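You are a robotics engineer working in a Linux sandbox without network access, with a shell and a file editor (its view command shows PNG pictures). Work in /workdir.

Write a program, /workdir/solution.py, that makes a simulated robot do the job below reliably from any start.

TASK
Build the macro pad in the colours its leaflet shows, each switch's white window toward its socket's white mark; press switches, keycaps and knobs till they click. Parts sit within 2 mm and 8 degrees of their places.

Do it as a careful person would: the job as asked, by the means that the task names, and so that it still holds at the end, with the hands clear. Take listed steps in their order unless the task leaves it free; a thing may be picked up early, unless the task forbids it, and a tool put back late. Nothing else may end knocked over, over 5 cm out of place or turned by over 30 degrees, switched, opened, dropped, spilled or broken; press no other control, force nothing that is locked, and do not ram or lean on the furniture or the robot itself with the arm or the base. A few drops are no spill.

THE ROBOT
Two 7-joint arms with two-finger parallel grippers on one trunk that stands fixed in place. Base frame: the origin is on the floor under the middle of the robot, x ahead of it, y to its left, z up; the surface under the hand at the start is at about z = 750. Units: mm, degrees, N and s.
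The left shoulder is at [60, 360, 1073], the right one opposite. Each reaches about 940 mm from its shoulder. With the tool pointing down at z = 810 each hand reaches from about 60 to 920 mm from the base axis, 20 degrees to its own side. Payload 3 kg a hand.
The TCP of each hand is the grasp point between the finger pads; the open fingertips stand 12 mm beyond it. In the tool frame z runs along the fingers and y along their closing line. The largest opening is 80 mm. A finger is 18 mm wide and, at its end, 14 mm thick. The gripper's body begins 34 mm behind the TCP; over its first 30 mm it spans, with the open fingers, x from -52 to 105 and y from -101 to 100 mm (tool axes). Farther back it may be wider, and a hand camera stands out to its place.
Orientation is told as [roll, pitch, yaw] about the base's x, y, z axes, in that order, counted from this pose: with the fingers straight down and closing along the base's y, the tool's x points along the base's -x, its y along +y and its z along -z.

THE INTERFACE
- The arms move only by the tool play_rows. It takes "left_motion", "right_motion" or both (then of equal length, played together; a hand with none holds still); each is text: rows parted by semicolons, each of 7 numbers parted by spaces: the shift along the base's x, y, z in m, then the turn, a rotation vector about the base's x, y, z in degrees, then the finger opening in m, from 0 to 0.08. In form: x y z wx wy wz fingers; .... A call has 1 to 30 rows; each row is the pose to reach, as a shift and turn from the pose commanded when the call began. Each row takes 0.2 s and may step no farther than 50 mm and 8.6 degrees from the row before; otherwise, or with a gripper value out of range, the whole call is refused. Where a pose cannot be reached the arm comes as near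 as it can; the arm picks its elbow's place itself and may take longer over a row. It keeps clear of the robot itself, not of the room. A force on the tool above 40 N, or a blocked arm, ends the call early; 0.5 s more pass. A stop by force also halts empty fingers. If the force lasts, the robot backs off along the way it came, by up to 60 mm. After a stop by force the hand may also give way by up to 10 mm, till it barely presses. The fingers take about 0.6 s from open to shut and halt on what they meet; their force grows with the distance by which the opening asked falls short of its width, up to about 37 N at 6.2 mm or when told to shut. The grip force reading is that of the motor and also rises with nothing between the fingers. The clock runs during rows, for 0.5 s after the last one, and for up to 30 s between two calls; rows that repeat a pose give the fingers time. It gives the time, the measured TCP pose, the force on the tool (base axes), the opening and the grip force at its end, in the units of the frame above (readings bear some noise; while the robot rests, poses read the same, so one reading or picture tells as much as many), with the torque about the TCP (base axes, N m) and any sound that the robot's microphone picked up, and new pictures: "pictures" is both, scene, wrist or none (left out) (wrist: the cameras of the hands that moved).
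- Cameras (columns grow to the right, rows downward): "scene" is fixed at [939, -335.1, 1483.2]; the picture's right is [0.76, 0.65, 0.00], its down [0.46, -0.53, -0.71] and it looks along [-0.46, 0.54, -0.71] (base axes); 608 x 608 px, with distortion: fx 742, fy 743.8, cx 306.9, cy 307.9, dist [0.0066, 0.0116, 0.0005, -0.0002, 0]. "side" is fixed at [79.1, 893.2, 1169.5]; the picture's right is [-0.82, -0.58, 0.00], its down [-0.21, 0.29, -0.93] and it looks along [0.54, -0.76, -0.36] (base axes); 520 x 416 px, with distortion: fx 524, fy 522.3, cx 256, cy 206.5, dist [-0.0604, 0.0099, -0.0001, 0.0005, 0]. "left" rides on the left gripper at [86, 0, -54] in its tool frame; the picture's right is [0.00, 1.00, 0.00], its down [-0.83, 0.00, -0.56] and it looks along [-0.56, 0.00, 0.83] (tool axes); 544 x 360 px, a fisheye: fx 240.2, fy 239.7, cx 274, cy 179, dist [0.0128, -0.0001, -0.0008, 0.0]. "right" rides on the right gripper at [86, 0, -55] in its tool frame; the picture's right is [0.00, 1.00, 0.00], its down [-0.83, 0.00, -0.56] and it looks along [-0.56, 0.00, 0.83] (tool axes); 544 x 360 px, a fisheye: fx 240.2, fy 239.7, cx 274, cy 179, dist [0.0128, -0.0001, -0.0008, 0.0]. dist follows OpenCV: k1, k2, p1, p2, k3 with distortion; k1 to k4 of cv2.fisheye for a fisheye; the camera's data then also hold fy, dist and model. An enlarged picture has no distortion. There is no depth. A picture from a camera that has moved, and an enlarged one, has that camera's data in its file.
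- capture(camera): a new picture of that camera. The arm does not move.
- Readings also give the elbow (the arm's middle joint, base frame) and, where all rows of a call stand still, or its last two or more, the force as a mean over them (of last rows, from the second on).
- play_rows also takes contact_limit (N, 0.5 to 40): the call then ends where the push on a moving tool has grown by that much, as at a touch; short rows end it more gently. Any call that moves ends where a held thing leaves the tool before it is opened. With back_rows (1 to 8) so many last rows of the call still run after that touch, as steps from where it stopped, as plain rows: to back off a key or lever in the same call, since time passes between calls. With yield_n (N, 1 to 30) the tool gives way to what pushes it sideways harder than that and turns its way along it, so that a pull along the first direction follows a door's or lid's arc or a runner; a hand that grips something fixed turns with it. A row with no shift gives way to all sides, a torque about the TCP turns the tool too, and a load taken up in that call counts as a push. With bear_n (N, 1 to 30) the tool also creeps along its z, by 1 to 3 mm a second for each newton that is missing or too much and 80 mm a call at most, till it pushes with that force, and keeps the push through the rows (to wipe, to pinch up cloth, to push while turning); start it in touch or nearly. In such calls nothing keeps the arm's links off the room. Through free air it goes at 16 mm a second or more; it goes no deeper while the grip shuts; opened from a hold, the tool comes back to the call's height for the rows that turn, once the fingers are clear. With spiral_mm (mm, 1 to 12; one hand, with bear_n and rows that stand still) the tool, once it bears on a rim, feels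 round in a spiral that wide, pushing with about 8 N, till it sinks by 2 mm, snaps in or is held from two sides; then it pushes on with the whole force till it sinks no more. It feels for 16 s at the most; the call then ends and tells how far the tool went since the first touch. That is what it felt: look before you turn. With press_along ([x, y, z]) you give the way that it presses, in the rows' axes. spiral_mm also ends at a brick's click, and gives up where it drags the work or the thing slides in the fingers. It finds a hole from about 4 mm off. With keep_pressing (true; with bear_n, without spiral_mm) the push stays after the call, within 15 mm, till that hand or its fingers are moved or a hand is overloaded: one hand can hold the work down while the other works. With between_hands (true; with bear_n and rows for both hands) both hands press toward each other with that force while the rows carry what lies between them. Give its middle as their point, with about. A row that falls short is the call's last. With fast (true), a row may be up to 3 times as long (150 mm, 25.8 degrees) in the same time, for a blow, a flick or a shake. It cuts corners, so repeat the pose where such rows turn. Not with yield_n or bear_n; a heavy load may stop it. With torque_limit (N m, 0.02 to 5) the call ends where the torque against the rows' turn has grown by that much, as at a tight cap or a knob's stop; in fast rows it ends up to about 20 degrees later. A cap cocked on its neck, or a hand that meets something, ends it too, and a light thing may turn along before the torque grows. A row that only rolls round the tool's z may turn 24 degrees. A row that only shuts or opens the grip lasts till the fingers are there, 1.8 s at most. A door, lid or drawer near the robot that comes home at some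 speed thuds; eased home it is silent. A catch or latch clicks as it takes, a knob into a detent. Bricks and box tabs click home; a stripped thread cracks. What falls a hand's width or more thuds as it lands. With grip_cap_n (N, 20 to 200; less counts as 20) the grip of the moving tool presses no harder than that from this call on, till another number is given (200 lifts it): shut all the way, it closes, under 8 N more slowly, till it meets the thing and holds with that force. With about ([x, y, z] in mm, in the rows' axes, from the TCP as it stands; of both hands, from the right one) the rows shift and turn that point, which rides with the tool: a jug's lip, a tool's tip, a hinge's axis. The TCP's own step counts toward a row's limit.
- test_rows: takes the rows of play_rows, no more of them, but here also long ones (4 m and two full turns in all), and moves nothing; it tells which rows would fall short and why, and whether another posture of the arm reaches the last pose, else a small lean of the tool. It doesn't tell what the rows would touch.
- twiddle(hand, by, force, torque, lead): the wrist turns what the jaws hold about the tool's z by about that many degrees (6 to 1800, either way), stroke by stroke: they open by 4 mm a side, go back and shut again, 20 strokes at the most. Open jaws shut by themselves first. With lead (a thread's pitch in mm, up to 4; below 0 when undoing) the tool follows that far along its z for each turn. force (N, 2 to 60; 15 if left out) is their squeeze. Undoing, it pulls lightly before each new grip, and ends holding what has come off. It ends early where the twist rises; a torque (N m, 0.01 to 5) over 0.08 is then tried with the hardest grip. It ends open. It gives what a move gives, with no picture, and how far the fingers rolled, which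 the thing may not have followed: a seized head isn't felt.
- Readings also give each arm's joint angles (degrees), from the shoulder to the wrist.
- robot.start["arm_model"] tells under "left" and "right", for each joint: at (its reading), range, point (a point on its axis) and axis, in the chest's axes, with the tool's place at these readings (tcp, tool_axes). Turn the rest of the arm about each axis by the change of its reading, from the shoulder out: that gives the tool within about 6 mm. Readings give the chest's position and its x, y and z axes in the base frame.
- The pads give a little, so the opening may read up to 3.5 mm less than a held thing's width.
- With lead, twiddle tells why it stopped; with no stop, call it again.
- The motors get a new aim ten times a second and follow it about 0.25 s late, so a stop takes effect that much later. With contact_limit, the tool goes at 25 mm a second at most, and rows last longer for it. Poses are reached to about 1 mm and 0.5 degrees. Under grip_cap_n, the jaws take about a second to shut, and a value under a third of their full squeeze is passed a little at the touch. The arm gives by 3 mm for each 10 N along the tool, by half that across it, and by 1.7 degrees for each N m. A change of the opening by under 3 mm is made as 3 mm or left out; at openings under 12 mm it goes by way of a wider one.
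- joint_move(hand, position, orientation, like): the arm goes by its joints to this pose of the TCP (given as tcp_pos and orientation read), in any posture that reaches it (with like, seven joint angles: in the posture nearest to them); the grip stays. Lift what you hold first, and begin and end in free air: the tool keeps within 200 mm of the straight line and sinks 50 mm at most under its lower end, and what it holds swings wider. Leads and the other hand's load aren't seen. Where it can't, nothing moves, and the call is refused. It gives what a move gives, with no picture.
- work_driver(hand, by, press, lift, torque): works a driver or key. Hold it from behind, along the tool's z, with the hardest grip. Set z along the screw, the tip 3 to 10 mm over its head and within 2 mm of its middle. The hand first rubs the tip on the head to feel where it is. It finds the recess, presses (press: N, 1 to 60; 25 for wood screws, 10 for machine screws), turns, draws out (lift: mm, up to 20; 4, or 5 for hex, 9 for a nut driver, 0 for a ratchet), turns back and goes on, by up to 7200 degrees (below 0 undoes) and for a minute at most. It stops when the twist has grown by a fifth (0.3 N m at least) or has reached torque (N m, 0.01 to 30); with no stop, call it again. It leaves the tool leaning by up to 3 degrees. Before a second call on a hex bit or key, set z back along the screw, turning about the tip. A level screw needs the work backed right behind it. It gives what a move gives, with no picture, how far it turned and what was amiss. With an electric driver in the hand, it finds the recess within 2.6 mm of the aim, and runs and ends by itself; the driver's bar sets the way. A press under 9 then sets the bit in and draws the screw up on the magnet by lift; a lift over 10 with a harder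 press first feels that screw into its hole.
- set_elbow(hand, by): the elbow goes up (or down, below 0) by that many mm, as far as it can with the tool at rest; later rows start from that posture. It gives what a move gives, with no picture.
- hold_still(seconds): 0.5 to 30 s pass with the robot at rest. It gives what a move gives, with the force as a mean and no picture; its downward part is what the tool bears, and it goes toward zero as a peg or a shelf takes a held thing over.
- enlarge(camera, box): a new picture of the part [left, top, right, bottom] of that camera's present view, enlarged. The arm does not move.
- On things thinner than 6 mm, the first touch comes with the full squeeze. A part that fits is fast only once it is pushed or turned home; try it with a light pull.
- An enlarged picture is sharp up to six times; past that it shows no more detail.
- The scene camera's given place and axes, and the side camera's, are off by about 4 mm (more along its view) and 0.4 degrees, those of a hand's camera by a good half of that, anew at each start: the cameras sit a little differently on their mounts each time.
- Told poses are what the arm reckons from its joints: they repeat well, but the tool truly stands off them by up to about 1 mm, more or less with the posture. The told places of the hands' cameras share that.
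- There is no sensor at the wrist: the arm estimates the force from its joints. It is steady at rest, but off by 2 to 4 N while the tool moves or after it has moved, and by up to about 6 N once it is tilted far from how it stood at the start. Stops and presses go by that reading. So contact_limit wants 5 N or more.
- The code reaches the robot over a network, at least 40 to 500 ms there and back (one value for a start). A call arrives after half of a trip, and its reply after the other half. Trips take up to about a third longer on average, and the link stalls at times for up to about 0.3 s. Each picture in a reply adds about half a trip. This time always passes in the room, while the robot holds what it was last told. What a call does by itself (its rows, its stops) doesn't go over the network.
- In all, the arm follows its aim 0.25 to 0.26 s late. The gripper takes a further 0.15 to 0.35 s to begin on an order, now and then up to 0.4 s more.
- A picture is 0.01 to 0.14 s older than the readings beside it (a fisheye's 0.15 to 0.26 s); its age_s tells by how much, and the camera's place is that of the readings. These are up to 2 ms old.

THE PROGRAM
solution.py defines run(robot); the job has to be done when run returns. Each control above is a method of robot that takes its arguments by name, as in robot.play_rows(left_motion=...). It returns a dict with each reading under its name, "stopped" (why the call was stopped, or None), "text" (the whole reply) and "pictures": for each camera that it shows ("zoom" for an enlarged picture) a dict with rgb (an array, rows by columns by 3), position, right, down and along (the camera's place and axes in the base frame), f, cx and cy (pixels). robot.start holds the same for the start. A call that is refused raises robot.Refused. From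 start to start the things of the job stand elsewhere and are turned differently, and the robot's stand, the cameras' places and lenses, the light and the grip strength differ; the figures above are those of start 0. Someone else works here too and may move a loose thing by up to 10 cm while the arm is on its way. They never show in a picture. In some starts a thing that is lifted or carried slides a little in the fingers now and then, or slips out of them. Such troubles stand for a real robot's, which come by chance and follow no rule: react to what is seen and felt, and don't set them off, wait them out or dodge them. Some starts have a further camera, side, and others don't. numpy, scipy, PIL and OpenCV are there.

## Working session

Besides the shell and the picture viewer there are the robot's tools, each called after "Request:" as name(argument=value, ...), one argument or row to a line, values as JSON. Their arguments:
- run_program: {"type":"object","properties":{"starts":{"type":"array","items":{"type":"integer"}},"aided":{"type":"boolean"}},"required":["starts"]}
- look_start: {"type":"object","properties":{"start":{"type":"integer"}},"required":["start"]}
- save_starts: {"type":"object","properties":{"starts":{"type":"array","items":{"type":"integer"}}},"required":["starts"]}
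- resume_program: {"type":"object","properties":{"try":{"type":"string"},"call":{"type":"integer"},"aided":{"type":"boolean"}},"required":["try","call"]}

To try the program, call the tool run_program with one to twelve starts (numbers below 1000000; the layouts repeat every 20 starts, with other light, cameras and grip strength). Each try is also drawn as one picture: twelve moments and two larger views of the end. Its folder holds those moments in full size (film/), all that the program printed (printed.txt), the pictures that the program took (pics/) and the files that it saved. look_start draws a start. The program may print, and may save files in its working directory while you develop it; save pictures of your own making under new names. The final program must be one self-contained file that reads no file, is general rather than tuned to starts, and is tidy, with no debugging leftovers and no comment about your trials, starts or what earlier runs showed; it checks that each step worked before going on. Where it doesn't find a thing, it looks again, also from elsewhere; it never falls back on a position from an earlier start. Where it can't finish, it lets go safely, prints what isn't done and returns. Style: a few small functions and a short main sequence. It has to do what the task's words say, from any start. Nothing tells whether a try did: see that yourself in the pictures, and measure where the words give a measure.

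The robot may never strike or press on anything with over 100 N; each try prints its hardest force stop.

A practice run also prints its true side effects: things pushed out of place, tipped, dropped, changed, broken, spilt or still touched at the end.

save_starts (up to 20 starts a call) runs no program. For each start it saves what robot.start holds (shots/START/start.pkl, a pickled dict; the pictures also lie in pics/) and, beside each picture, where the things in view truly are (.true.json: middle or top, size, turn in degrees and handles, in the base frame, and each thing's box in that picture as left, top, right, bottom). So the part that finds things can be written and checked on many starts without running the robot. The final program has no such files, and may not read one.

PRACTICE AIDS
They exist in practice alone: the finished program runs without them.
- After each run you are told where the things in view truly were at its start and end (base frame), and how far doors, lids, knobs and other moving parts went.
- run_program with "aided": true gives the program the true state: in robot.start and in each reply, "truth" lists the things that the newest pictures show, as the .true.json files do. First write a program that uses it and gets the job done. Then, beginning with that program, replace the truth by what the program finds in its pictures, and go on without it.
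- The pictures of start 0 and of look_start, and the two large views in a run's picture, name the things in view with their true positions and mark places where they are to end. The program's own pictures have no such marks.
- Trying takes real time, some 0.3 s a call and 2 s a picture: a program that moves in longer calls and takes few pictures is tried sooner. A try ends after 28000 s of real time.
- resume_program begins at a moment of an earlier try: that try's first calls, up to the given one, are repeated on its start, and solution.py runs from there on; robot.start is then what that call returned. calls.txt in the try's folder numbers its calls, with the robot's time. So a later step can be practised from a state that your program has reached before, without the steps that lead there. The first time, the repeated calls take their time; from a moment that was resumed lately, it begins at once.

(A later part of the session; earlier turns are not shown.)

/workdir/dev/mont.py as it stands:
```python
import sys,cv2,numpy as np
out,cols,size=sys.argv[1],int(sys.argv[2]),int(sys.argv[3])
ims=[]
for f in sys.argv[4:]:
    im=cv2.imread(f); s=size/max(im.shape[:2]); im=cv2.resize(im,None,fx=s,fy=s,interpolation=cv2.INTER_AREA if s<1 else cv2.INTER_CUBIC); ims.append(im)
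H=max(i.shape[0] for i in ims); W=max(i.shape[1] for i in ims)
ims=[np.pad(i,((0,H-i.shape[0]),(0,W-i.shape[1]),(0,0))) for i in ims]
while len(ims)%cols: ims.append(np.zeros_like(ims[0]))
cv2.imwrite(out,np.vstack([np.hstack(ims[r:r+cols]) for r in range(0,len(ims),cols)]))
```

Request:
run_program(
  starts=[0,1,3,4,5,6,7,8,9,10,11,14],
  aided=true,
)

```text
start 0: the program ran to its end; ended at 780 s after 529 calls; force stops 0; side effects: none; picture: runs/010_start0/film.png
truly, at the start (base frame, mm): macro pad case middle [561.0, 205.0, 767.0], turned -82.0 degrees; red key switch middle [621.0, 530.0, 788.0], turned -90.0 degrees; white keycap middle [569.0, 14.0, 779.0], turned -90.0 degrees; red key switch middle [569.0, 480.0, 788.0], turned -90.0 degrees; yellow keycap middle [621.0, -35.0, 779.0], turned -90.0 degrees; red key switch middle [621.0, 430.0, 788.0], turned -90.0 degrees; orange keycap middle [569.0, -84.0, 779.0], turned -90.0 degrees; red key switch middle [569.0, 380.0, 788.0], turned -90.0 degrees; pink keycap middle [621.0, 63.0, 779.0], turned -90.0 degrees; blue key switch middle [569.0, 530.0, 788.0], turned -90.0 degrees; green keycap middle [621.0, -84.0, 779.0], turned -90.0 degrees; blue key switch middle [621.0, 480.0, 788.0], turned -90.0 degrees; teal keycap middle [569.0, 63.0, 779.0], turned -90.0 degrees; blue key switch middle [569.0, 430.0, 788.0], turned -90.0 degrees; purple keycap middle [621.0, 14.0, 779.0], turned -90.0 degrees; blue key switch middle [621.0, 380.0, 788.0], turned -90.0 degrees
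truly, at the end (base frame, mm): macro pad case middle [498.0, 205.0, 767.0], turned -87.0 degrees; red key switch middle [516.0, 212.0, 774.0], turned -87.0 degrees; white keycap middle [513.0, 266.0, 784.0], turned -87.0 degrees; red key switch middle [517.0, 185.0, 774.0], turned -87.0 degrees; yellow keycap middle [515.0, 239.0, 784.0], turned -87.0 degrees; red key switch middle [513.0, 266.0, 774.0], turned -87.0 degrees; orange keycap middle [516.0, 212.0, 784.0], turned -87.0 degrees; red key switch middle [515.0, 239.0, 774.0], turned -87.0 degrees; pink keycap middle [517.0, 185.0, 784.0], turned -87.0 degrees; blue key switch middle [482.0, 183.0, 774.0], turned -87.0 degrees; green keycap middle [477.0, 264.0, 784.0], turned -87.0 degrees; blue key switch middle [480.0, 210.0, 774.0], turned -87.0 degrees; teal keycap middle [479.0, 237.0, 784.0], turned -87.0 degrees; blue key switch middle [479.0, 237.0, 774.0], turned -87.0 degrees; purple keycap middle [480.0, 210.0, 784.0], turned -87.0 degrees; blue key switch middle [477.0, 264.0, 774.0], turned -87.0 degrees
The macro pad is built.

start 1: the program ran to its end; ended at 864 s after 574 calls; force stops 0; side effects: none; picture: runs/010_start1/film.png
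truly, at the start (base frame, mm): macro pad case middle [513.0, 109.0, 767.0], turned 112.0 degrees; red key switch middle [571.0, 430.0, 788.0], turned -90.0 degrees; white keycap middle [519.0, -86.0, 779.0], turned -90.0 degrees; red key switch middle [519.0, 380.0, 788.0], turned -90.0 degrees; yellow keycap middle [571.0, -135.0, 779.0], turned -90.0 degrees; red key switch middle [571.0, 330.0, 788.0], turned -90.0 degrees; orange keycap middle [519.0, -184.0, 779.0], turned -90.0 degrees; red key switch middle [519.0, 280.0, 788.0], turned -90.0 degrees; pink keycap middle [571.0, -37.0, 779.0], turned -90.0 degrees; blue key switch middle [519.0, 430.0, 788.0], turned -90.0 degrees; green keycap middle [571.0, -184.0, 779.0], turned -90.0 degrees; blue key switch middle [571.0, 380.0, 788.0], turned -90.0 degrees; teal keycap middle [519.0, -37.0, 779.0], turned -90.0 degrees; blue key switch middle [519.0, 330.0, 788.0], turned -90.0 degrees; purple keycap middle [571.0, -86.0, 779.0], turned -90.0 degrees; blue key switch middle [571.0, 280.0, 788.0], turned -90.0 degrees
truly, at the end (base frame, mm): macro pad case middle [513.0, 109.0, 767.0], turned 111.0 degrees; red key switch middle [508.0, 72.0, 774.0], turned 111.0 degrees; white keycap middle [517.0, 47.0, 784.0], turned 20.0 degrees; red key switch middle [517.0, 47.0, 774.0], turned 111.0 degrees; yellow keycap middle [508.0, 72.0, 784.0], turned 20.0 degrees; red key switch middle [498.0, 97.0, 774.0], turned 111.0 degrees; orange keycap middle [498.0, 97.0, 784.0], turned -70.0 degrees; red key switch middle [488.0, 122.0, 774.0], turned 111.0 degrees; pink keycap middle [488.0, 122.0, 784.0], turned 21.0 degrees; blue key switch middle [522.0, 135.0, 774.0], turned 111.0 degrees; green keycap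 middle [551.0, 60.0, 784.0], turned -70.0 degrees; blue key switch middle [532.0, 110.0, 774.0], turned 111.0 degrees; teal keycap middle [541.0, 85.0, 784.0], turned -69.0 degrees; blue key switch middle [541.0, 85.0, 774.0], turned 111.0 degrees; purple keycap middle [532.0, 110.0, 784.0], turned 20.0 degrees; blue key switch middle [551.0, 60.0, 774.0], turned 111.0 degrees
The macro pad is built.

start 3: the program ran to its end; ended at 838 s after 557 calls; force stops 0; side effects: none; picture: runs/010_start3/film.png
truly, at the start (base frame, mm): macro pad case middle [580.0, 100.0, 767.0], turned 79.0 degrees; red key switch middle [621.0, 430.0, 788.0], turned -90.0 degrees; white keycap middle [575.0, -104.0, 779.0], turned -89.0 degrees; red key switch middle [569.0, 380.0, 788.0], turned -90.0 degrees; yellow keycap middle [627.0, -153.0, 779.0], turned -89.0 degrees; red key switch middle [621.0, 330.0, 788.0], turned -90.0 degrees; orange keycap middle [576.0, -202.0, 779.0], turned -89.0 degrees; red key switch middle [569.0, 280.0, 788.0], turned -90.0 degrees; pink keycap middle [626.0, -55.0, 779.0], turned -89.0 degrees; blue key switch middle [569.0, 430.0, 788.0], turned -90.0 degrees; green keycap middle [628.0, -202.0, 779.0], turned -89.0 degrees; blue key switch middle [621.0, 380.0, 788.0], turned -90.0 degrees; teal keycap middle [574.0, -55.0, 779.0], turned -89.0 degrees; blue key switch middle [569.0, 330.0, 788.0], turned -90.0 degrees; purple keycap middle [627.0, -104.0, 779.0], turned -89.0 degrees; blue key switch middle [621.0, 280.0, 788.0], turned -90.0 degrees
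truly, at the end (base frame, mm): macro pad case middle [580.0, 100.0, 767.0], turned 79.0 degrees; red key switch middle [550.0, 45.0, 774.0], turned 79.0 degrees; white keycap middle [550.0, 45.0, 784.0], turned -101.0 degrees; red key switch middle [555.0, 71.0, 774.0], turned 79.0 degrees; yellow keycap middle [555.0, 71.0, 784.0], turned -101.0 degrees; red key switch middle [561.0, 98.0, 774.0], turned 79.0 degrees; orange keycap middle [561.0, 98.0, 784.0], turned -101.0 degrees; red key switch middle [566.0, 124.0, 774.0], turned 79.0 degrees; pink keycap middle [566.0, 124.0, 784.0], turned -11.0 degrees; blue key switch middle [591.0, 65.0, 774.0], turned 79.0 degrees; green keycap middle [586.0, 38.0, 784.0], turned -101.0 degrees; blue key switch middle [586.0, 38.0, 774.0], turned 79.0 degrees; teal keycap middle [591.0, 65.0, 784.0], turned -101.0 degrees; blue key switch middle [601.0, 117.0, 774.0], turned 79.0 degrees; purple keycap middle [596.0, 91.0, 784.0], turned -11.0 degrees; blue key switch middle [596.0, 91.0, 774.0], turned 79.0 degrees
The macro pad is built.

start 4: the program ran to its end; ended at 1023 s after 569 calls; force stops 0; side effects: none; picture: runs/010_start4/film.png
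truly, at the start (base frame, mm): macro pad case middle [533.0, 191.0, 767.0], turned -167.0 degrees; red key switch middle [621.0, 530.0, 788.0], turned -90.0 degrees; white keycap middle [569.0, 14.0, 779.0], turned -90.0 degrees; red key switch middle [569.0, 480.0, 788.0], turned -90.0 degrees; yellow keycap middle [621.0, -35.0, 779.0], turned -90.0 degrees; red key switch middle [621.0, 430.0, 788.0], turned -90.0 degrees; orange keycap middle [569.0, -84.0, 779.0], turned -90.0 degrees; red key switch middle [569.0, 380.0, 788.0], turned -90.0 degrees; pink keycap middle [621.0, 63.0, 779.0], turned -90.0 degrees; blue key switch middle [569.0, 530.0, 788.0], turned -90.0 degrees; green keycap middle [621.0, -84.0, 779.0], turned -90.0 degrees; blue key switch middle [621.0, 480.0, 788.0], turned -90.0 degrees; teal keycap middle [569.0, 63.0, 779.0], turned -90.0 degrees; blue key switch middle [569.0, 430.0, 788.0], turned -90.0 degrees; purple keycap middle [621.0, 14.0, 779.0], turned -90.0 degrees; blue key switch middle [621.0, 380.0, 788.0], turned -90.0 degrees
truly, at the end (base frame, mm): macro pad case middle [533.0, 191.0, 767.0], turned -167.0 degrees; red key switch middle [543.0, 175.0, 774.0], turned -168.0 degrees; white keycap middle [596.0, 186.0, 784.0], turned 13.0 degrees; red key switch middle [517.0, 169.0, 774.0], turned -168.0 degrees; yellow keycap middle [570.0, 181.0, 784.0], turned -78.0 degrees; red key switch middle [596.0, 186.0, 774.0], turned -167.0 degrees; orange keycap middle [543.0, 175.0, 784.0], turned 12.0 degrees; red key switch middle [570.0, 181.0, 774.0], turned -167.0 degrees; pink keycap middle [517.0, 169.0, 784.0], turned -78.0 degrees; blue key switch middle [509.0, 204.0, 774.0], turned -167.0 degrees;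 green keycap middle [588.0, 222.0, 784.0], turned 12.0 degrees; blue key switch middle [535.0, 210.0, 774.0], turned -167.0 degrees; teal keycap middle [562.0, 216.0, 784.0], turned 13.0 degrees; blue key switch middle [562.0, 216.0, 774.0], turned -167.0 degrees; purple keycap middle [535.0, 210.0, 784.0], turned -78.0 degrees; blue key switch middle [588.0, 222.0, 774.0], turned -167.0 degrees
The macro pad is built.

start 5: the program ran to its end; ended at 829 s after 537 calls; force stops 0; side effects: none; picture: runs/010_start5/film.png
truly, at the start (base frame, mm): macro pad case middle [613.0, 219.0, 767.0], turned -104.0 degrees; red key switch middle [671.0, 530.0, 788.0], turned -90.0 degrees; white keycap middle [619.0, 14.0, 779.0], turned -90.0 degrees; red key switch middle [619.0, 480.0, 788.0], turned -90.0 degrees; yellow keycap middle [671.0, -35.0, 779.0], turned -90.0 degrees; red key switch middle [671.0, 430.0, 788.0], turned -90.0 degrees; orange keycap middle [619.0, -84.0, 779.0], turned -90.0 degrees; red key switch middle [619.0, 380.0, 788.0], turned -90.0 degrees; pink keycap middle [671.0, 63.0, 779.0], turned -90.0 degrees; blue key switch middle [619.0, 530.0, 788.0], turned -90.0 degrees; green keycap middle [671.0, -84.0, 779.0], turned -90.0 degrees; blue key switch middle [671.0, 480.0, 788.0], turned -90.0 degrees; teal keycap middle [619.0, 63.0, 779.0], turned -90.0 degrees; blue key switch middle [619.0, 430.0, 788.0], turned -90.0 degrees; purple keycap middle [671.0, 14.0, 779.0], turned -90.0 degrees; blue key switch middle [671.0, 380.0, 788.0], turned -90.0 degrees
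truly, at the end (base frame, mm): macro pad case middle [613.0, 219.0, 767.0], turned -104.0 degrees; red key switch middle [625.0, 194.0, 774.0], turned -104.0 degrees; white keycap middle [645.0, 272.0, 784.0], turned -104.0 degrees; red key switch middle [632.0, 220.0, 774.0], turned -104.0 degrees; yellow keycap middle [638.0, 246.0, 784.0], turned 165.0 degrees; red key switch middle [638.0, 246.0, 774.0], turned -104.0 degrees; orange keycap middle [632.0, 220.0, 784.0], turned -104.0 degrees; red key switch middle [645.0, 272.0, 774.0], turned -104.0 degrees; pink keycap middle [625.0, 194.0, 784.0], turned 165.0 degrees; blue key switch middle [610.0, 281.0, 774.0], turned -104.0 degrees; green keycap middle [610.0, 281.0, 784.0], turned -104.0 degrees; blue key switch middle [603.0, 255.0, 774.0], turned -104.0 degrees; teal keycap middle [603.0, 255.0, 784.0], turned -105.0 degrees; blue key switch middle [597.0, 229.0, 774.0], turned -104.0 degrees; purple keycap middle [597.0, 229.0, 784.0], turned 165.0 degrees; blue key switch middle [590.0, 203.0, 774.0], turned -104.0 degrees
The macro pad is built.

start 6: the program ran to its end; ended at 930 s after 635 calls; force stops 0; side effects: none; picture: runs/010_start6/film.png
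truly, at the start (base frame, mm): macro pad case middle [531.0, 139.0, 767.0], turned 163.0 degrees; red key switch middle [621.0, 430.0, 788.0], turned -90.0 degrees; white keycap middle [569.0, -86.0, 779.0], turned -90.0 degrees; red key switch middle [569.0, 380.0, 788.0], turned -90.0 degrees; yellow keycap middle [621.0, -135.0, 779.0], turned -90.0 degrees; red key switch middle [621.0, 330.0, 788.0], turned -90.0 degrees; orange keycap middle [569.0, -184.0, 779.0], turned -90.0 degrees; red key switch middle [569.0, 280.0, 788.0], turned -90.0 degrees; pink keycap middle [621.0, -37.0, 779.0], turned -90.0 degrees; blue key switch middle [569.0, 430.0, 788.0], turned -90.0 degrees; green keycap middle [621.0, -184.0, 779.0], turned -90.0 degrees; blue key switch middle [621.0, 380.0, 788.0], turned -90.0 degrees; teal keycap middle [569.0, -37.0, 779.0], turned -90.0 degrees; blue key switch middle [569.0, 330.0, 788.0], turned -90.0 degrees; purple keycap middle [621.0, -86.0, 779.0], turned -90.0 degrees; blue key switch middle [621.0, 280.0, 788.0], turned -90.0 degrees
truly, at the end (base frame, mm): macro pad case middle [531.0, 139.0, 767.0], turned 163.0 degrees; red key switch middle [583.0, 104.0, 774.0], turned 163.0 degrees; white keycap middle [583.0, 104.0, 784.0], turned -16.0 degrees; red key switch middle [557.0, 112.0, 774.0], turned 163.0 degrees; yellow keycap middle [557.0, 112.0, 784.0], turned -15.0 degrees; red key switch middle [506.0, 128.0, 774.0], turned 163.0 degrees; orange keycap middle [532.0, 120.0, 784.0], turned -16.0 degrees; red key switch middle [532.0, 120.0, 774.0], turned 163.0 degrees; pink keycap middle [506.0, 128.0, 784.0], turned -16.0 degrees; blue key switch middle [516.0, 162.0, 774.0], turned 163.0 degrees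; green keycap middle [594.0, 139.0, 784.0], turned -17.0 degrees; blue key switch middle [542.0, 154.0, 774.0], turned 164.0 degrees; teal keycap middle [568.0, 147.0, 784.0], turned -17.0 degrees; blue key switch middle [568.0, 147.0, 774.0], turned 163.0 degrees; purple keycap middle [542.0, 154.0, 784.0], turned -16.0 degrees; blue key switch middle [594.0, 139.0, 774.0], turned 163.0 degrees
The macro pad is built.

start 7: the program ran to its end; ended at 951 s after 551 calls; force stops 0; side effects: none; picture: runs/010_start7/film.png
truly, at the start (base frame, mm): macro pad case middle [507.0, 134.0, 767.0], turned -37.0 degrees; red key switch middle [571.0, 430.0, 788.0], turned -90.0 degrees; white keycap middle [519.0, -86.0, 779.0], turned -90.0 degrees; red key switch middle [519.0, 380.0, 788.0], turned -90.0 degrees; yellow keycap middle [571.0, -135.0, 779.0], turned -90.0 degrees; red key switch middle [571.0, 330.0, 788.0], turned -90.0 degrees; orange keycap middle [519.0, -184.0, 779.0], turned -90.0 degrees; red key switch middle [519.0, 280.0, 788.0], turned -90.0 degrees; pink keycap middle [571.0, -37.0, 779.0], turned -90.0 degrees; blue key switch middle [519.0, 430.0, 788.0], turned -90.0 degrees; green keycap middle [571.0, -184.0, 779.0], turned -90.0 degrees; blue key switch middle [571.0, 380.0, 788.0], turned -90.0 degrees; teal keycap middle [519.0, -37.0, 779.0], turned -90.0 degrees; blue key switch middle [519.0, 330.0, 788.0], turned -90.0 degrees; purple keycap middle [571.0, -86.0, 779.0], turned -90.0 degrees; blue key switch middle [571.0, 280.0, 788.0], turned -90.0 degrees
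truly, at the end (base frame, mm): macro pad case middle [508.0, 134.0, 767.0], turned -37.0 degrees; red key switch middle [535.0, 136.0, 774.0], turned -37.0 degrees; white keycap middle [471.0, 185.0, 784.0], turned -37.0 degrees; red key switch middle [471.0, 185.0, 774.0], turned -37.0 degrees; yellow keycap middle [492.0, 168.0, 784.0], turned -37.0 degrees; red key switch middle [492.0, 168.0, 774.0], turned -37.0 degrees; orange keycap middle [514.0, 152.0, 784.0], turned -37.0 degrees; red key switch middle [514.0, 152.0, 774.0], turned -37.0 degrees; pink keycap middle [535.0, 136.0, 784.0], turned -38.0 degrees; blue key switch middle [449.0, 156.0, 774.0], turned -37.0 degrees; green keycap middle [449.0, 156.0, 784.0], turned -37.0 degrees; blue key switch middle [470.0, 140.0, 774.0], turned -37.0 degrees; teal keycap middle [470.0, 140.0, 784.0], turned -37.0 degrees; blue key switch middle [492.0, 123.0, 774.0], turned -37.0 degrees; purple keycap middle [492.0, 123.0, 784.0], turned -37.0 degrees; blue key switch middle [513.0, 107.0, 774.0], turned -37.0 degrees
The macro pad is built.

start 8: the program ran to its end; ended at 841 s after 534 calls; force stops 0; side effects: none; picture: runs/010_start8/film.png
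truly, at the start (base frame, mm): macro pad case middle [492.0, 81.0, 767.0], turned -106.0 degrees; red key switch middle [571.0, 380.0, 788.0], turned -90.0 degrees; white keycap middle [519.0, -136.0, 779.0], turned -90.0 degrees; red key switch middle [519.0, 330.0, 788.0], turned -90.0 degrees; yellow keycap middle [571.0, -185.0, 779.0], turned -90.0 degrees; red key switch middle [571.0, 280.0, 788.0], turned -90.0 degrees; orange keycap middle [519.0, -234.0, 779.0], turned -90.0 degrees; red key switch middle [519.0, 230.0, 788.0], turned -90.0 degrees; pink keycap middle [571.0, -87.0, 779.0], turned -90.0 degrees; blue key switch middle [519.0, 380.0, 788.0], turned -90.0 degrees; green keycap middle [571.0, -234.0, 779.0], turned -90.0 degrees; blue key switch middle [571.0, 330.0, 788.0], turned -90.0 degrees; teal keycap middle [519.0, -87.0, 779.0], turned -90.0 degrees; blue key switch middle [519.0, 280.0, 788.0], turned -90.0 degrees; purple keycap middle [571.0, -136.0, 779.0], turned -90.0 degrees; blue key switch middle [571.0, 230.0, 788.0], turned -90.0 degrees
truly, at the end (base frame, mm): macro pad case middle [493.0, 81.0, 767.0], turned -106.0 degrees; red key switch middle [520.0, 108.0, 774.0], turned -106.0 degrees; white keycap middle [527.0, 133.0, 784.0], turned -106.0 degrees; red key switch middle [527.0, 133.0, 774.0], turned -106.0 degrees; yellow keycap middle [520.0, 108.0, 784.0], turned -106.0 degrees; red key switch middle [512.0, 82.0, 774.0], turned -106.0 degrees; orange keycap middle [512.0, 82.0, 784.0], turned -106.0 degrees; red key switch middle [505.0, 56.0, 774.0], turned -106.0 degrees; pink keycap middle [505.0, 56.0, 784.0], turned -106.0 degrees; blue key switch middle [470.0, 66.0, 774.0], turned -106.0 degrees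; green keycap middle [493.0, 144.0, 784.0], turned -106.0 degrees; blue key switch middle [478.0, 92.0, 774.0], turned -106.0 degrees; teal keycap middle [485.0, 118.0, 784.0], turned -106.0 degrees; blue key switch middle [485.0, 118.0, 774.0], turned -106.0 degrees; purple keycap middle [478.0, 92.0, 784.0], turned -106.0 degrees; blue key switch middle [493.0, 144.0, 774.0], turned -106.0 degrees
The macro pad is built.

start 9: the program ran to its end; ended at 1013 s after 568 calls; force stops 1, the hardest at 41 N; side effects: none; picture: runs/010_start9/film.png
truly, at the start (base frame, mm): macro pad case middle [537.0, 80.0, 767.0], turned 86.0 degrees; red key switch middle [621.0, 380.0, 788.0], turned -90.0 degrees; white keycap middle [569.0, -136.0, 779.0], turned -90.0 degrees; red key switch middle [569.0, 330.0, 788.0], turned -90.0 degrees; yellow keycap middle [621.0, -185.0, 779.0], turned -90.0 degrees; red key switch middle [621.0, 280.0, 788.0], turned -90.0 degrees; orange keycap middle [569.0, -234.0, 779.0], turned -90.0 degrees; red key switch middle [569.0, 230.0, 788.0], turned -90.0 degrees; pink keycap middle [621.0, -87.0, 779.0], turned -90.0 degrees; blue key switch middle [569.0, 380.0, 788.0], turned -90.0 degrees; green keycap middle [621.0, -234.0, 779.0], turned -90.0 degrees; blue key switch middle [621.0, 330.0, 788.0], turned -90.0 degrees; teal keycap middle [569.0, -87.0, 779.0], turned -90.0 degrees; blue key switch middle [569.0, 280.0, 788.0], turned -90.0 degrees; purple keycap middle [621.0, -136.0, 779.0], turned -90.0 degrees; blue key switch middle [621.0, 230.0, 788.0], turned -90.0 degrees
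truly, at the end (base frame, mm): macro pad case middle [538.0, 81.0, 767.0], turned 86.0 degrees; red key switch middle [516.0, 22.0, 774.0], turned 86.0 degrees; white keycap middle [516.0, 22.0, 784.0], turned -94.0 degrees; red key switch middle [518.0, 49.0, 774.0], turned 86.0 degrees; yellow keycap middle [518.0, 49.0, 784.0], turned -4.0 degrees; red key switch middle [520.0, 76.0, 774.0], turned 86.0 degrees; orange keycap middle [520.0, 76.0, 784.0], turned -94.0 degrees; red key switch middle [521.0, 103.0, 774.0], turned 86.0 degrees; pink keycap middle [521.0, 103.0, 784.0], turned -3.0 degrees; blue key switch middle [557.0, 100.0, 774.0], turned 86.0 degrees; green keycap middle [552.0, 19.0, 784.0], turned -94.0 degrees; blue key switch middle [556.0, 73.0, 774.0], turned 86.0 degrees; teal keycap middle [554.0, 46.0, 784.0], turned -94.0 degrees; blue key switch middle [554.0, 46.0, 774.0], turned 86.0 degrees; purple keycap middle [556.0, 73.0, 784.0], turned -4.0 degrees; blue key switch middle [552.0, 19.0, 774.0], turned 86.0 degrees
The macro pad is built.

start 10: the program ran to its end; ended at 760 s after 543 calls; force stops 0; side effects: none; picture: runs/010_start10/film.png
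truly, at the start (base frame, mm): macro pad case middle [462.0, 126.0, 767.0], turned -61.0 degrees; red key switch middle [572.0, 436.0, 788.0], turned -90.0 degrees; white keycap middle [519.0, -86.0, 779.0], turned -90.0 degrees; red key switch middle [520.0, 386.0, 788.0], turned -90.0 degrees; yellow keycap middle [571.0, -135.0, 779.0], turned -90.0 degrees; red key switch middle [571.0, 336.0, 788.0], turned -90.0 degrees; orange keycap middle [519.0, -184.0, 779.0], turned -90.0 degrees; red key switch middle [519.0, 286.0, 788.0], turned -90.0 degrees; pink keycap middle [571.0, -37.0, 779.0], turned -90.0 degrees; blue key switch middle [520.0, 436.0, 788.0], turned -90.0 degrees; green keycap middle [571.0, -184.0, 779.0], turned -90.0 degrees; blue key switch middle [572.0, 386.0, 788.0], turned -90.0 degrees; teal keycap middle [519.0, -37.0, 779.0], turned -90.0 degrees; blue key switch middle [519.0, 336.0, 788.0], turned -90.0 degrees; purple keycap middle [571.0, -86.0, 779.0], turned -90.0 degrees; blue key switch middle [571.0, 286.0, 788.0], turned -90.0 degrees
truly, at the end (base frame, mm): macro pad case middle [462.0, 127.0, 767.0], turned -61.0 degrees; red key switch middle [488.0, 117.0, 774.0], turned -61.0 degrees; white keycap middle [449.0, 188.0, 784.0], turned -62.0 degrees; red key switch middle [449.0, 188.0, 774.0], turned -61.0 degrees; yellow keycap middle [462.0, 165.0, 784.0], turned 29.0 degrees; red key switch middle [462.0, 165.0, 774.0], turned -61.0 degrees; orange keycap middle [475.0, 141.0, 784.0], turned -61.0 degrees; red key switch middle [475.0, 141.0, 774.0], turned -62.0 degrees; pink keycap middle [488.0, 117.0, 784.0], turned 29.0 degrees; blue key switch middle [418.0, 171.0, 774.0], turned -62.0 degrees;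 green keycap middle [418.0, 171.0, 784.0], turned -62.0 degrees; blue key switch middle [431.0, 147.0, 774.0], turned -61.0 degrees; teal keycap middle [431.0, 147.0, 784.0], turned -61.0 degrees; blue key switch middle [444.0, 124.0, 774.0], turned -61.0 degrees; purple keycap middle [444.0, 124.0, 784.0], turned 30.0 degrees; blue key switch middle [456.0, 100.0, 774.0], turned -62.0 degrees
The macro pad is built.

start 11: the program ran to its end; ended at 781 s after 571 calls; force stops 0; side effects: none; picture: runs/010_start11/film.png
truly, at the start (base frame, mm): macro pad case middle [500.0, 233.0, 767.0], turned 77.0 degrees; red key switch middle [571.0, 530.0, 788.0], turned -90.0 degrees; white keycap middle [519.0, 14.0, 779.0], turned -90.0 degrees; red key switch middle [519.0, 480.0, 788.0], turned -90.0 degrees; yellow keycap middle [571.0, -35.0, 779.0], turned -90.0 degrees; red key switch middle [571.0, 430.0, 788.0], turned -90.0 degrees; orange keycap middle [519.0, -84.0, 779.0], turned -90.0 degrees; red key switch middle [519.0, 380.0, 788.0], turned -90.0 degrees; pink keycap middle [571.0, 63.0, 779.0], turned -90.0 degrees; blue key switch middle [519.0, 530.0, 788.0], turned -90.0 degrees; green keycap middle [571.0, -84.0, 779.0], turned -90.0 degrees; blue key switch middle [571.0, 480.0, 788.0], turned -90.0 degrees; teal keycap middle [519.0, 63.0, 779.0], turned -90.0 degrees; blue key switch middle [519.0, 430.0, 788.0], turned -90.0 degrees; purple keycap middle [571.0, 14.0, 779.0], turned -90.0 degrees; blue key switch middle [571.0, 380.0, 788.0], turned -90.0 degrees
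truly, at the end (base frame, mm): macro pad case middle [543.0, 202.0, 767.0], turned 70.0 degrees; red key switch middle [524.0, 203.0, 774.0], turned 70.0 degrees; white keycap middle [505.0, 152.0, 784.0], turned 160.0 degrees; red key switch middle [515.0, 178.0, 774.0], turned 70.0 degrees; yellow keycap middle [515.0, 178.0, 784.0], turned 160.0 degrees; red key switch middle [505.0, 152.0, 774.0], turned 70.0 degrees; orange keycap middle [524.0, 203.0, 784.0], turned -111.0 degrees; red key switch middle [534.0, 228.0, 774.0], turned 70.0 degrees; pink keycap middle [534.0, 228.0, 784.0], turned 159.0 degrees; blue key switch middle [567.0, 216.0, 774.0], turned 70.0 degrees; green keycap middle [539.0, 140.0, 784.0], turned -110.0 degrees; blue key switch middle [558.0, 190.0, 774.0], turned 70.0 degrees; teal keycap middle [549.0, 165.0, 784.0], turned -110.0 degrees; blue key switch middle [549.0, 165.0, 774.0], turned 70.0 degrees; purple keycap middle [558.0, 190.0, 784.0], turned 160.0 degrees; blue key switch middle [539.0, 140.0, 774.0], turned 70.0 degrees
The macro pad is built.

start 14: the program ran to its end; ended at 853 s after 607 calls; force stops 0; side effects: none; picture: runs/010_start14/film.png
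truly, at the start (base frame, mm): macro pad case middle [551.0, 32.0, 767.0], turned -103.0 degrees; red key switch middle [571.0, 330.0, 788.0], turned -90.0 degrees; white keycap middle [519.0, -186.0, 779.0], turned -90.0 degrees; red key switch middle [519.0, 280.0, 788.0], turned -90.0 degrees; yellow keycap middle [571.0, -235.0, 779.0], turned -90.0 degrees; red key switch middle [571.0, 230.0, 788.0], turned -90.0 degrees; orange keycap middle [519.0, -284.0, 779.0], turned -90.0 degrees; red key switch middle [519.0, 180.0, 788.0], turned -90.0 degrees; pink keycap middle [571.0, -137.0, 779.0], turned -90.0 degrees; blue key switch middle [519.0, 330.0, 788.0], turned -90.0 degrees; green keycap middle [571.0, -284.0, 779.0], turned -90.0 degrees; blue key switch middle [571.0, 280.0, 788.0], turned -90.0 degrees; teal keycap middle [519.0, -137.0, 779.0], turned -90.0 degrees; blue key switch middle [519.0, 230.0, 788.0], turned -90.0 degrees; purple keycap middle [571.0, -186.0, 779.0], turned -90.0 degrees; blue key switch middle [571.0, 180.0, 788.0], turned -90.0 degrees
truly, at the end (base frame, mm): macro pad case middle [552.0, 33.0, 767.0], turned -103.0 degrees; red key switch middle [565.0, 8.0, 774.0], turned -103.0 degrees; white keycap middle [583.0, 87.0, 784.0], turned -13.0 degrees; red key switch middle [583.0, 87.0, 774.0], turned -103.0 degrees; yellow keycap middle [577.0, 61.0, 784.0], turned -103.0 degrees; red key switch middle [577.0, 61.0, 774.0], turned -103.0 degrees; orange keycap middle [571.0, 34.0, 784.0], turned -103.0 degrees; red key switch middle [571.0, 34.0, 774.0], turned -103.0 degrees; pink keycap middle [565.0, 8.0, 784.0], turned -103.0 degrees; blue key switch middle [530.0, 16.0, 774.0], turned -103.0 degrees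; green keycap middle [548.0, 95.0, 784.0], turned -103.0 degrees; blue key switch middle [548.0, 95.0, 774.0], turned -103.0 degrees; teal keycap middle [542.0, 69.0, 784.0], turned -103.0 degrees; blue key switch middle [542.0, 69.0, 774.0], turned -103.0 degrees; purple keycap middle [536.0, 42.0, 784.0], turned -103.0 degrees; blue key switch middle [536.0, 42.0, 774.0], turned -103.0 degrees
The macro pad is built.
```

```bash
cd /workdir; cat > dev/stats.py <<'E'
import sys,glob,re,numpy as np
np.set_printoptions(suppress=True,linewidth=250,precision=2)
num=lambda s:[float(x) for x in re.findall(r'-?\d+\.?\d*',s)]
Q={}
for d in sorted(glob.glob('/workdir/runs/%s_start*'%sys.argv[1]),key=lambda d:int(d.split('start')[1])):
    ev=[];F={'switch':[],'keycap':[],'knob':[]};kind=None;last=None
    for l in open(d+'/log.txt'):
        n,w=l.split()[0],l.split()[1]
        if w=='=====':
            kind=l.split()[3]; name=l.split()[2]+kind[:2]
            if l.split(None,1)[1]==last: ev.append(n+' AGAIN '+name)
            last=l.split(None,1)[1]
        elif w=='PRESS':
            if 'True' in l: F[kind].append(int(l.split()[3])); Q.setdefault('pressz '+kind,[]).append(float(l.split()[-1]))
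            elif l.split()[3]=='35': ev.append(n+' NOCLICK '+name+l.split()[-1])
        elif w=='in':
            v=num(l.split('hand')[1]); Q.setdefault('inhand q '+kind,[]).append(v[6])
            if abs(v[2])>1.3 or abs(v[4])>2 or abs(v[0])>.6: ev.append('%s slide %s x%.1f z%.1f p%.1f q%.2f'%(n,name,v[0],v[2],v[4],v[6]))
        elif w=='TOUCH':
            v=num(l.split(kind)[1]); Q.setdefault('touch '+kind,[]).append(v[0])
            if v[0]>=3 or v[7]<3: ev.append('%s touch %s %.1f (%.1f %.1f) clear %.0f'%(n,name,v[0],v[1],v[2],v[7]))
        elif w=='SITS': v=num(l.split(kind)[1]); Q.setdefault('sits z '+kind,[]).append(v[2]); Q.setdefault('sits q '+kind,[]).append(v[6])
        elif w in('rough','fine','track','find_pad'):
            v=num(l.split(w)[1]); Q.setdefault(w+' q '+str(kind),[]).append(v[6])
            if w=='fine' and v[6]>.62: Q.setdefault('fine z '+kind,[]).append(v[2])
            if v[6]<.7: ev.append('%s %s %s %.2f'%(n,w,name if kind else '',v[6]))
        elif w.isupper() or w[0].isupper(): ev.append(l.strip()[:90])
        elif w=='.' and ('stopped' in l and 'as much as was asked' not in l or 'out of reach' in l or 'heard' in l and 'snap' not in l): ev.append(n+' '+l[l.index("['"):].strip()[:90])
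    print(d.split('/')[-1],*[' '.join(map(str,F[k]))+' |' for k in F]); 
    if ev: print('    ','; '.join(ev)[:int(sys.argv[2]) if len(sys.argv)>2 else 900])
for k in sorted(Q): print(k,len(Q[k]),np.percentile(Q[k],[0,5,50,95,100]))
E
python dev/stats.py 010; python dev/mont.py dev/m.png 4 390 runs/010_start*/final.jpg
```

```text
010_start0 22 14 14 18 10 14 14 18 | 18 18 18 18 18 22 14 14 | 14 22 |
     #444 rough blackke 0.58
010_start1 18 14 14 18 18 14 18 18 | 26 18 22 18 22 14 18 18 | 26 22 |
     #262 fine whiteke 0.52; #553 slide silverkn x-0.4 z-5.0 p-0.8 q0.86; #557 slide silverkn x-0.3 z-5.0 p-0.8 q0.88
010_start3 14 18 14 18 14 18 14 18 | 22 22 18 14 18 22 18 22 | 18 18 |
     #37 slide redsw x0.1 z-1.6 p0.5 q0.51; #461 rough blackke 0.60; #510 touch goldkn 9.6 (-0.2 -0.2) clear 40; #544 touch silverkn 1.2 (0.0 0.2) clear 2
010_start4 18 18 10 10 14 18 18 18 | 18 22 18 18 14 22 14 22 | 22 18 |
     #9 ['right hand out of reach, approached as far as the arm can: row 7 (row 7: the arm is stre; #371 slide pinkke x-0.1 z-2.2 p-0.5 q0.75; #478 rough blackke 0.60; #542 fine silverkn 0.69
010_start5 14 18 14 14 18 14 18 14 | 18 22 18 14 26 14 22 22 | 18 18 |
     #389 ['left hand out of reach, approached as far as the arm can: row 14 (row 14: the arm is str; #508 ['left hand out of reach, approached as far as the arm can: row 4 (row 4: the arm is stret
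010_start6 14 18 10 14 14 18 18 14 | 22 18 18 18 18 22 18 14 | 18 26 |
     #44 touch redsw 3.1 (-0.7 1.4) clear 27; #52 touch redsw 3.9 (-0.7 0.2) clear 26; #85 touch redsw 4.1 (-0.7 -0.2) clear 50; #122 touch redsw 3.4 (-0.3 0.8) clear 73; #129 touch redsw 3.8 (-0.8 0.8) clear 72; #137 touch redsw 3.6 (-0.9 0.3) clear 72; #145 touch redsw 3.8 (-0.4 -1.1) clear 72; #150 AGAIN redsw; #196 touch redsw 3.7 (-0.6 0.8) clear 94; #430 slide pinkke x-0.1 z-3.2 p-0.4 q0.74; #545 fine blackke 0.69
010_start7 14 14 14 14 14 14 14 18 | 22 22 26 18 22 14 22 22 | 14 18 |
     #226 touch bluesw 3.9 (-0.1 0.1) clear 74; #355 slide pinkke x-0.0 z-3.8 p-0.1 q0.79; #462 rough blackke 0.69
010_start8 14 18 14 14 14 18 18 14 | 18 14 18 18 22 18 14 18 | 18 22 |
     #404 slide tealke x0.0 z-2.2 p0.0 q0.76; #482 fine goldkn 0.62; #508 fine silverkn 0.68
010_start9 14 14 14 14 18 14 14 14 | 22 26 22 18 26 22 22 22 | 14 22 |
     #130 ['stopped in row 11 (left hand): the force on the tool passed its limit at 41 N (the readi; #386 BLOCKED
010_start10 14 18 14 14 14 14 14 14 | 22 26 18 22 14 22 22 22 | 14 22 |
010_start11 14 18 18 14 14 18 14 18 | 18 18 18 18 18 14 18 18 | 22 18 |
     #223 touch bluesw 4.6 (-1.1 -0.5) clear 6; #260 touch bluesw 1.4 (0.4 0.3) clear -3; #273 rough whiteke 0.60; #369 slide pinkke x0.1 z-2.5 p-0.0 q0.75; #492 touch blackke 1.1 (0.1 0.0) clear 2; #551 touch silverkn 4.2 (0.2 -0.3) clear -15; #559 touch silverkn 0.9 (0.5 -0.3) clear -15
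010_start14 14 18 14 18 14 14 18 18 | 22 22 18 22 18 22 22 22 | 18 18 |
     #43 touch redsw 9.8 (0.5 -0.5) clear -10; #49 touch redsw 7.2 (0.5 -0.0) clear -10; #56 touch redsw 1.5 (0.8 0.1) clear -10; #83 touch redsw 1.0 (0.6 0.3) clear -5; #111 touch redsw 0.9 (0.5 0.6) clear 1; #221 touch bluesw 3.9 (-0.7 -0.4) clear 31; #274 fine whiteke 0.39; #302 touch whiteke 0.7 (0.5 -0.4) clear -6; #333 touch yellowke 1.8 (0.4 0.1) clear -2; #379 fine pinkke 0.69; #408 fine greenke 0.69; #443 slide tealke x0.0 z-2.6 p0.0 q0.78; #522 fine goldkn 0.61; #567 fine silverkn 0.54; #581 fine silverkn 0.63
find_pad q None 14 [0.87 0.89 0.95 0.97 0.97]
fine q keycap 99 [0.39 0.71 0.85 0.93 0.95]
fine q knob 26 [0.54 0.61 0.73 0.78 0.8 ]
fine q switch 97 [0.73 0.77 0.87 0.9  0.92]
fine z keycap 97 [772.45 772.7  773.96 775.25 776.33]
fine z knob 23 [772.58 772.89 774.23 775.59 775.65]
fine z switch 97 [785.96 786.21 786.74 787.67 787.95]
inhand q keycap 192 [0.65 0.72 0.78 0.84 0.87]
inhand q knob 50 [0.81 0.83 0.86 0.89 0.89]
inhand q switch 206 [0.51 0.76 0.82 0.89 0.9 ]
pressz keycap 96 [-1.13 -0.35  0.92  1.84  2.69]
pressz knob 24 [-1.16 -1.06 -0.27  0.73  0.76]
pressz switch 96 [-0.73 -0.4   0.23  0.89  1.27]
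rough q keycap 104 [0.58 0.76 0.92 0.94 0.95]
rough q knob 26 [0.71 0.73 0.77 0.83 0.85]
rough q switch 97 [0.83 0.83 0.86 0.91 0.93]
sits q keycap 96 [0.67 0.84 0.92 0.93 0.94]
sits q knob 24 [0.75 0.8  0.86 0.89 0.9 ]
sits q switch 96 [0.86 0.9  0.92 0.93 0.94]
sits z keycap 96 [-2.61 -0.56  0.16  0.49  0.75]
sits z knob 24 [-0.74 -0.67 -0.    0.33  0.55]
sits z switch 96 [-0.79 -0.47 -0.01  0.46  0.62]
touch keycap 96 [-0.81  0.77  1.46  2.13  2.61]
touch knob 26 [-0.45  0.03  1.17  3.58  9.64]
touch switch 109 [0.14 0.62 1.41 3.91 9.77]
track q keycap 96 [0.79 0.82 0.89 0.93 0.94]
track q knob 26 [0.73 0.78 0.86 0.91 0.92]
track q switch 109 [0.75 0.8  0.88 0.93 0.93]
```

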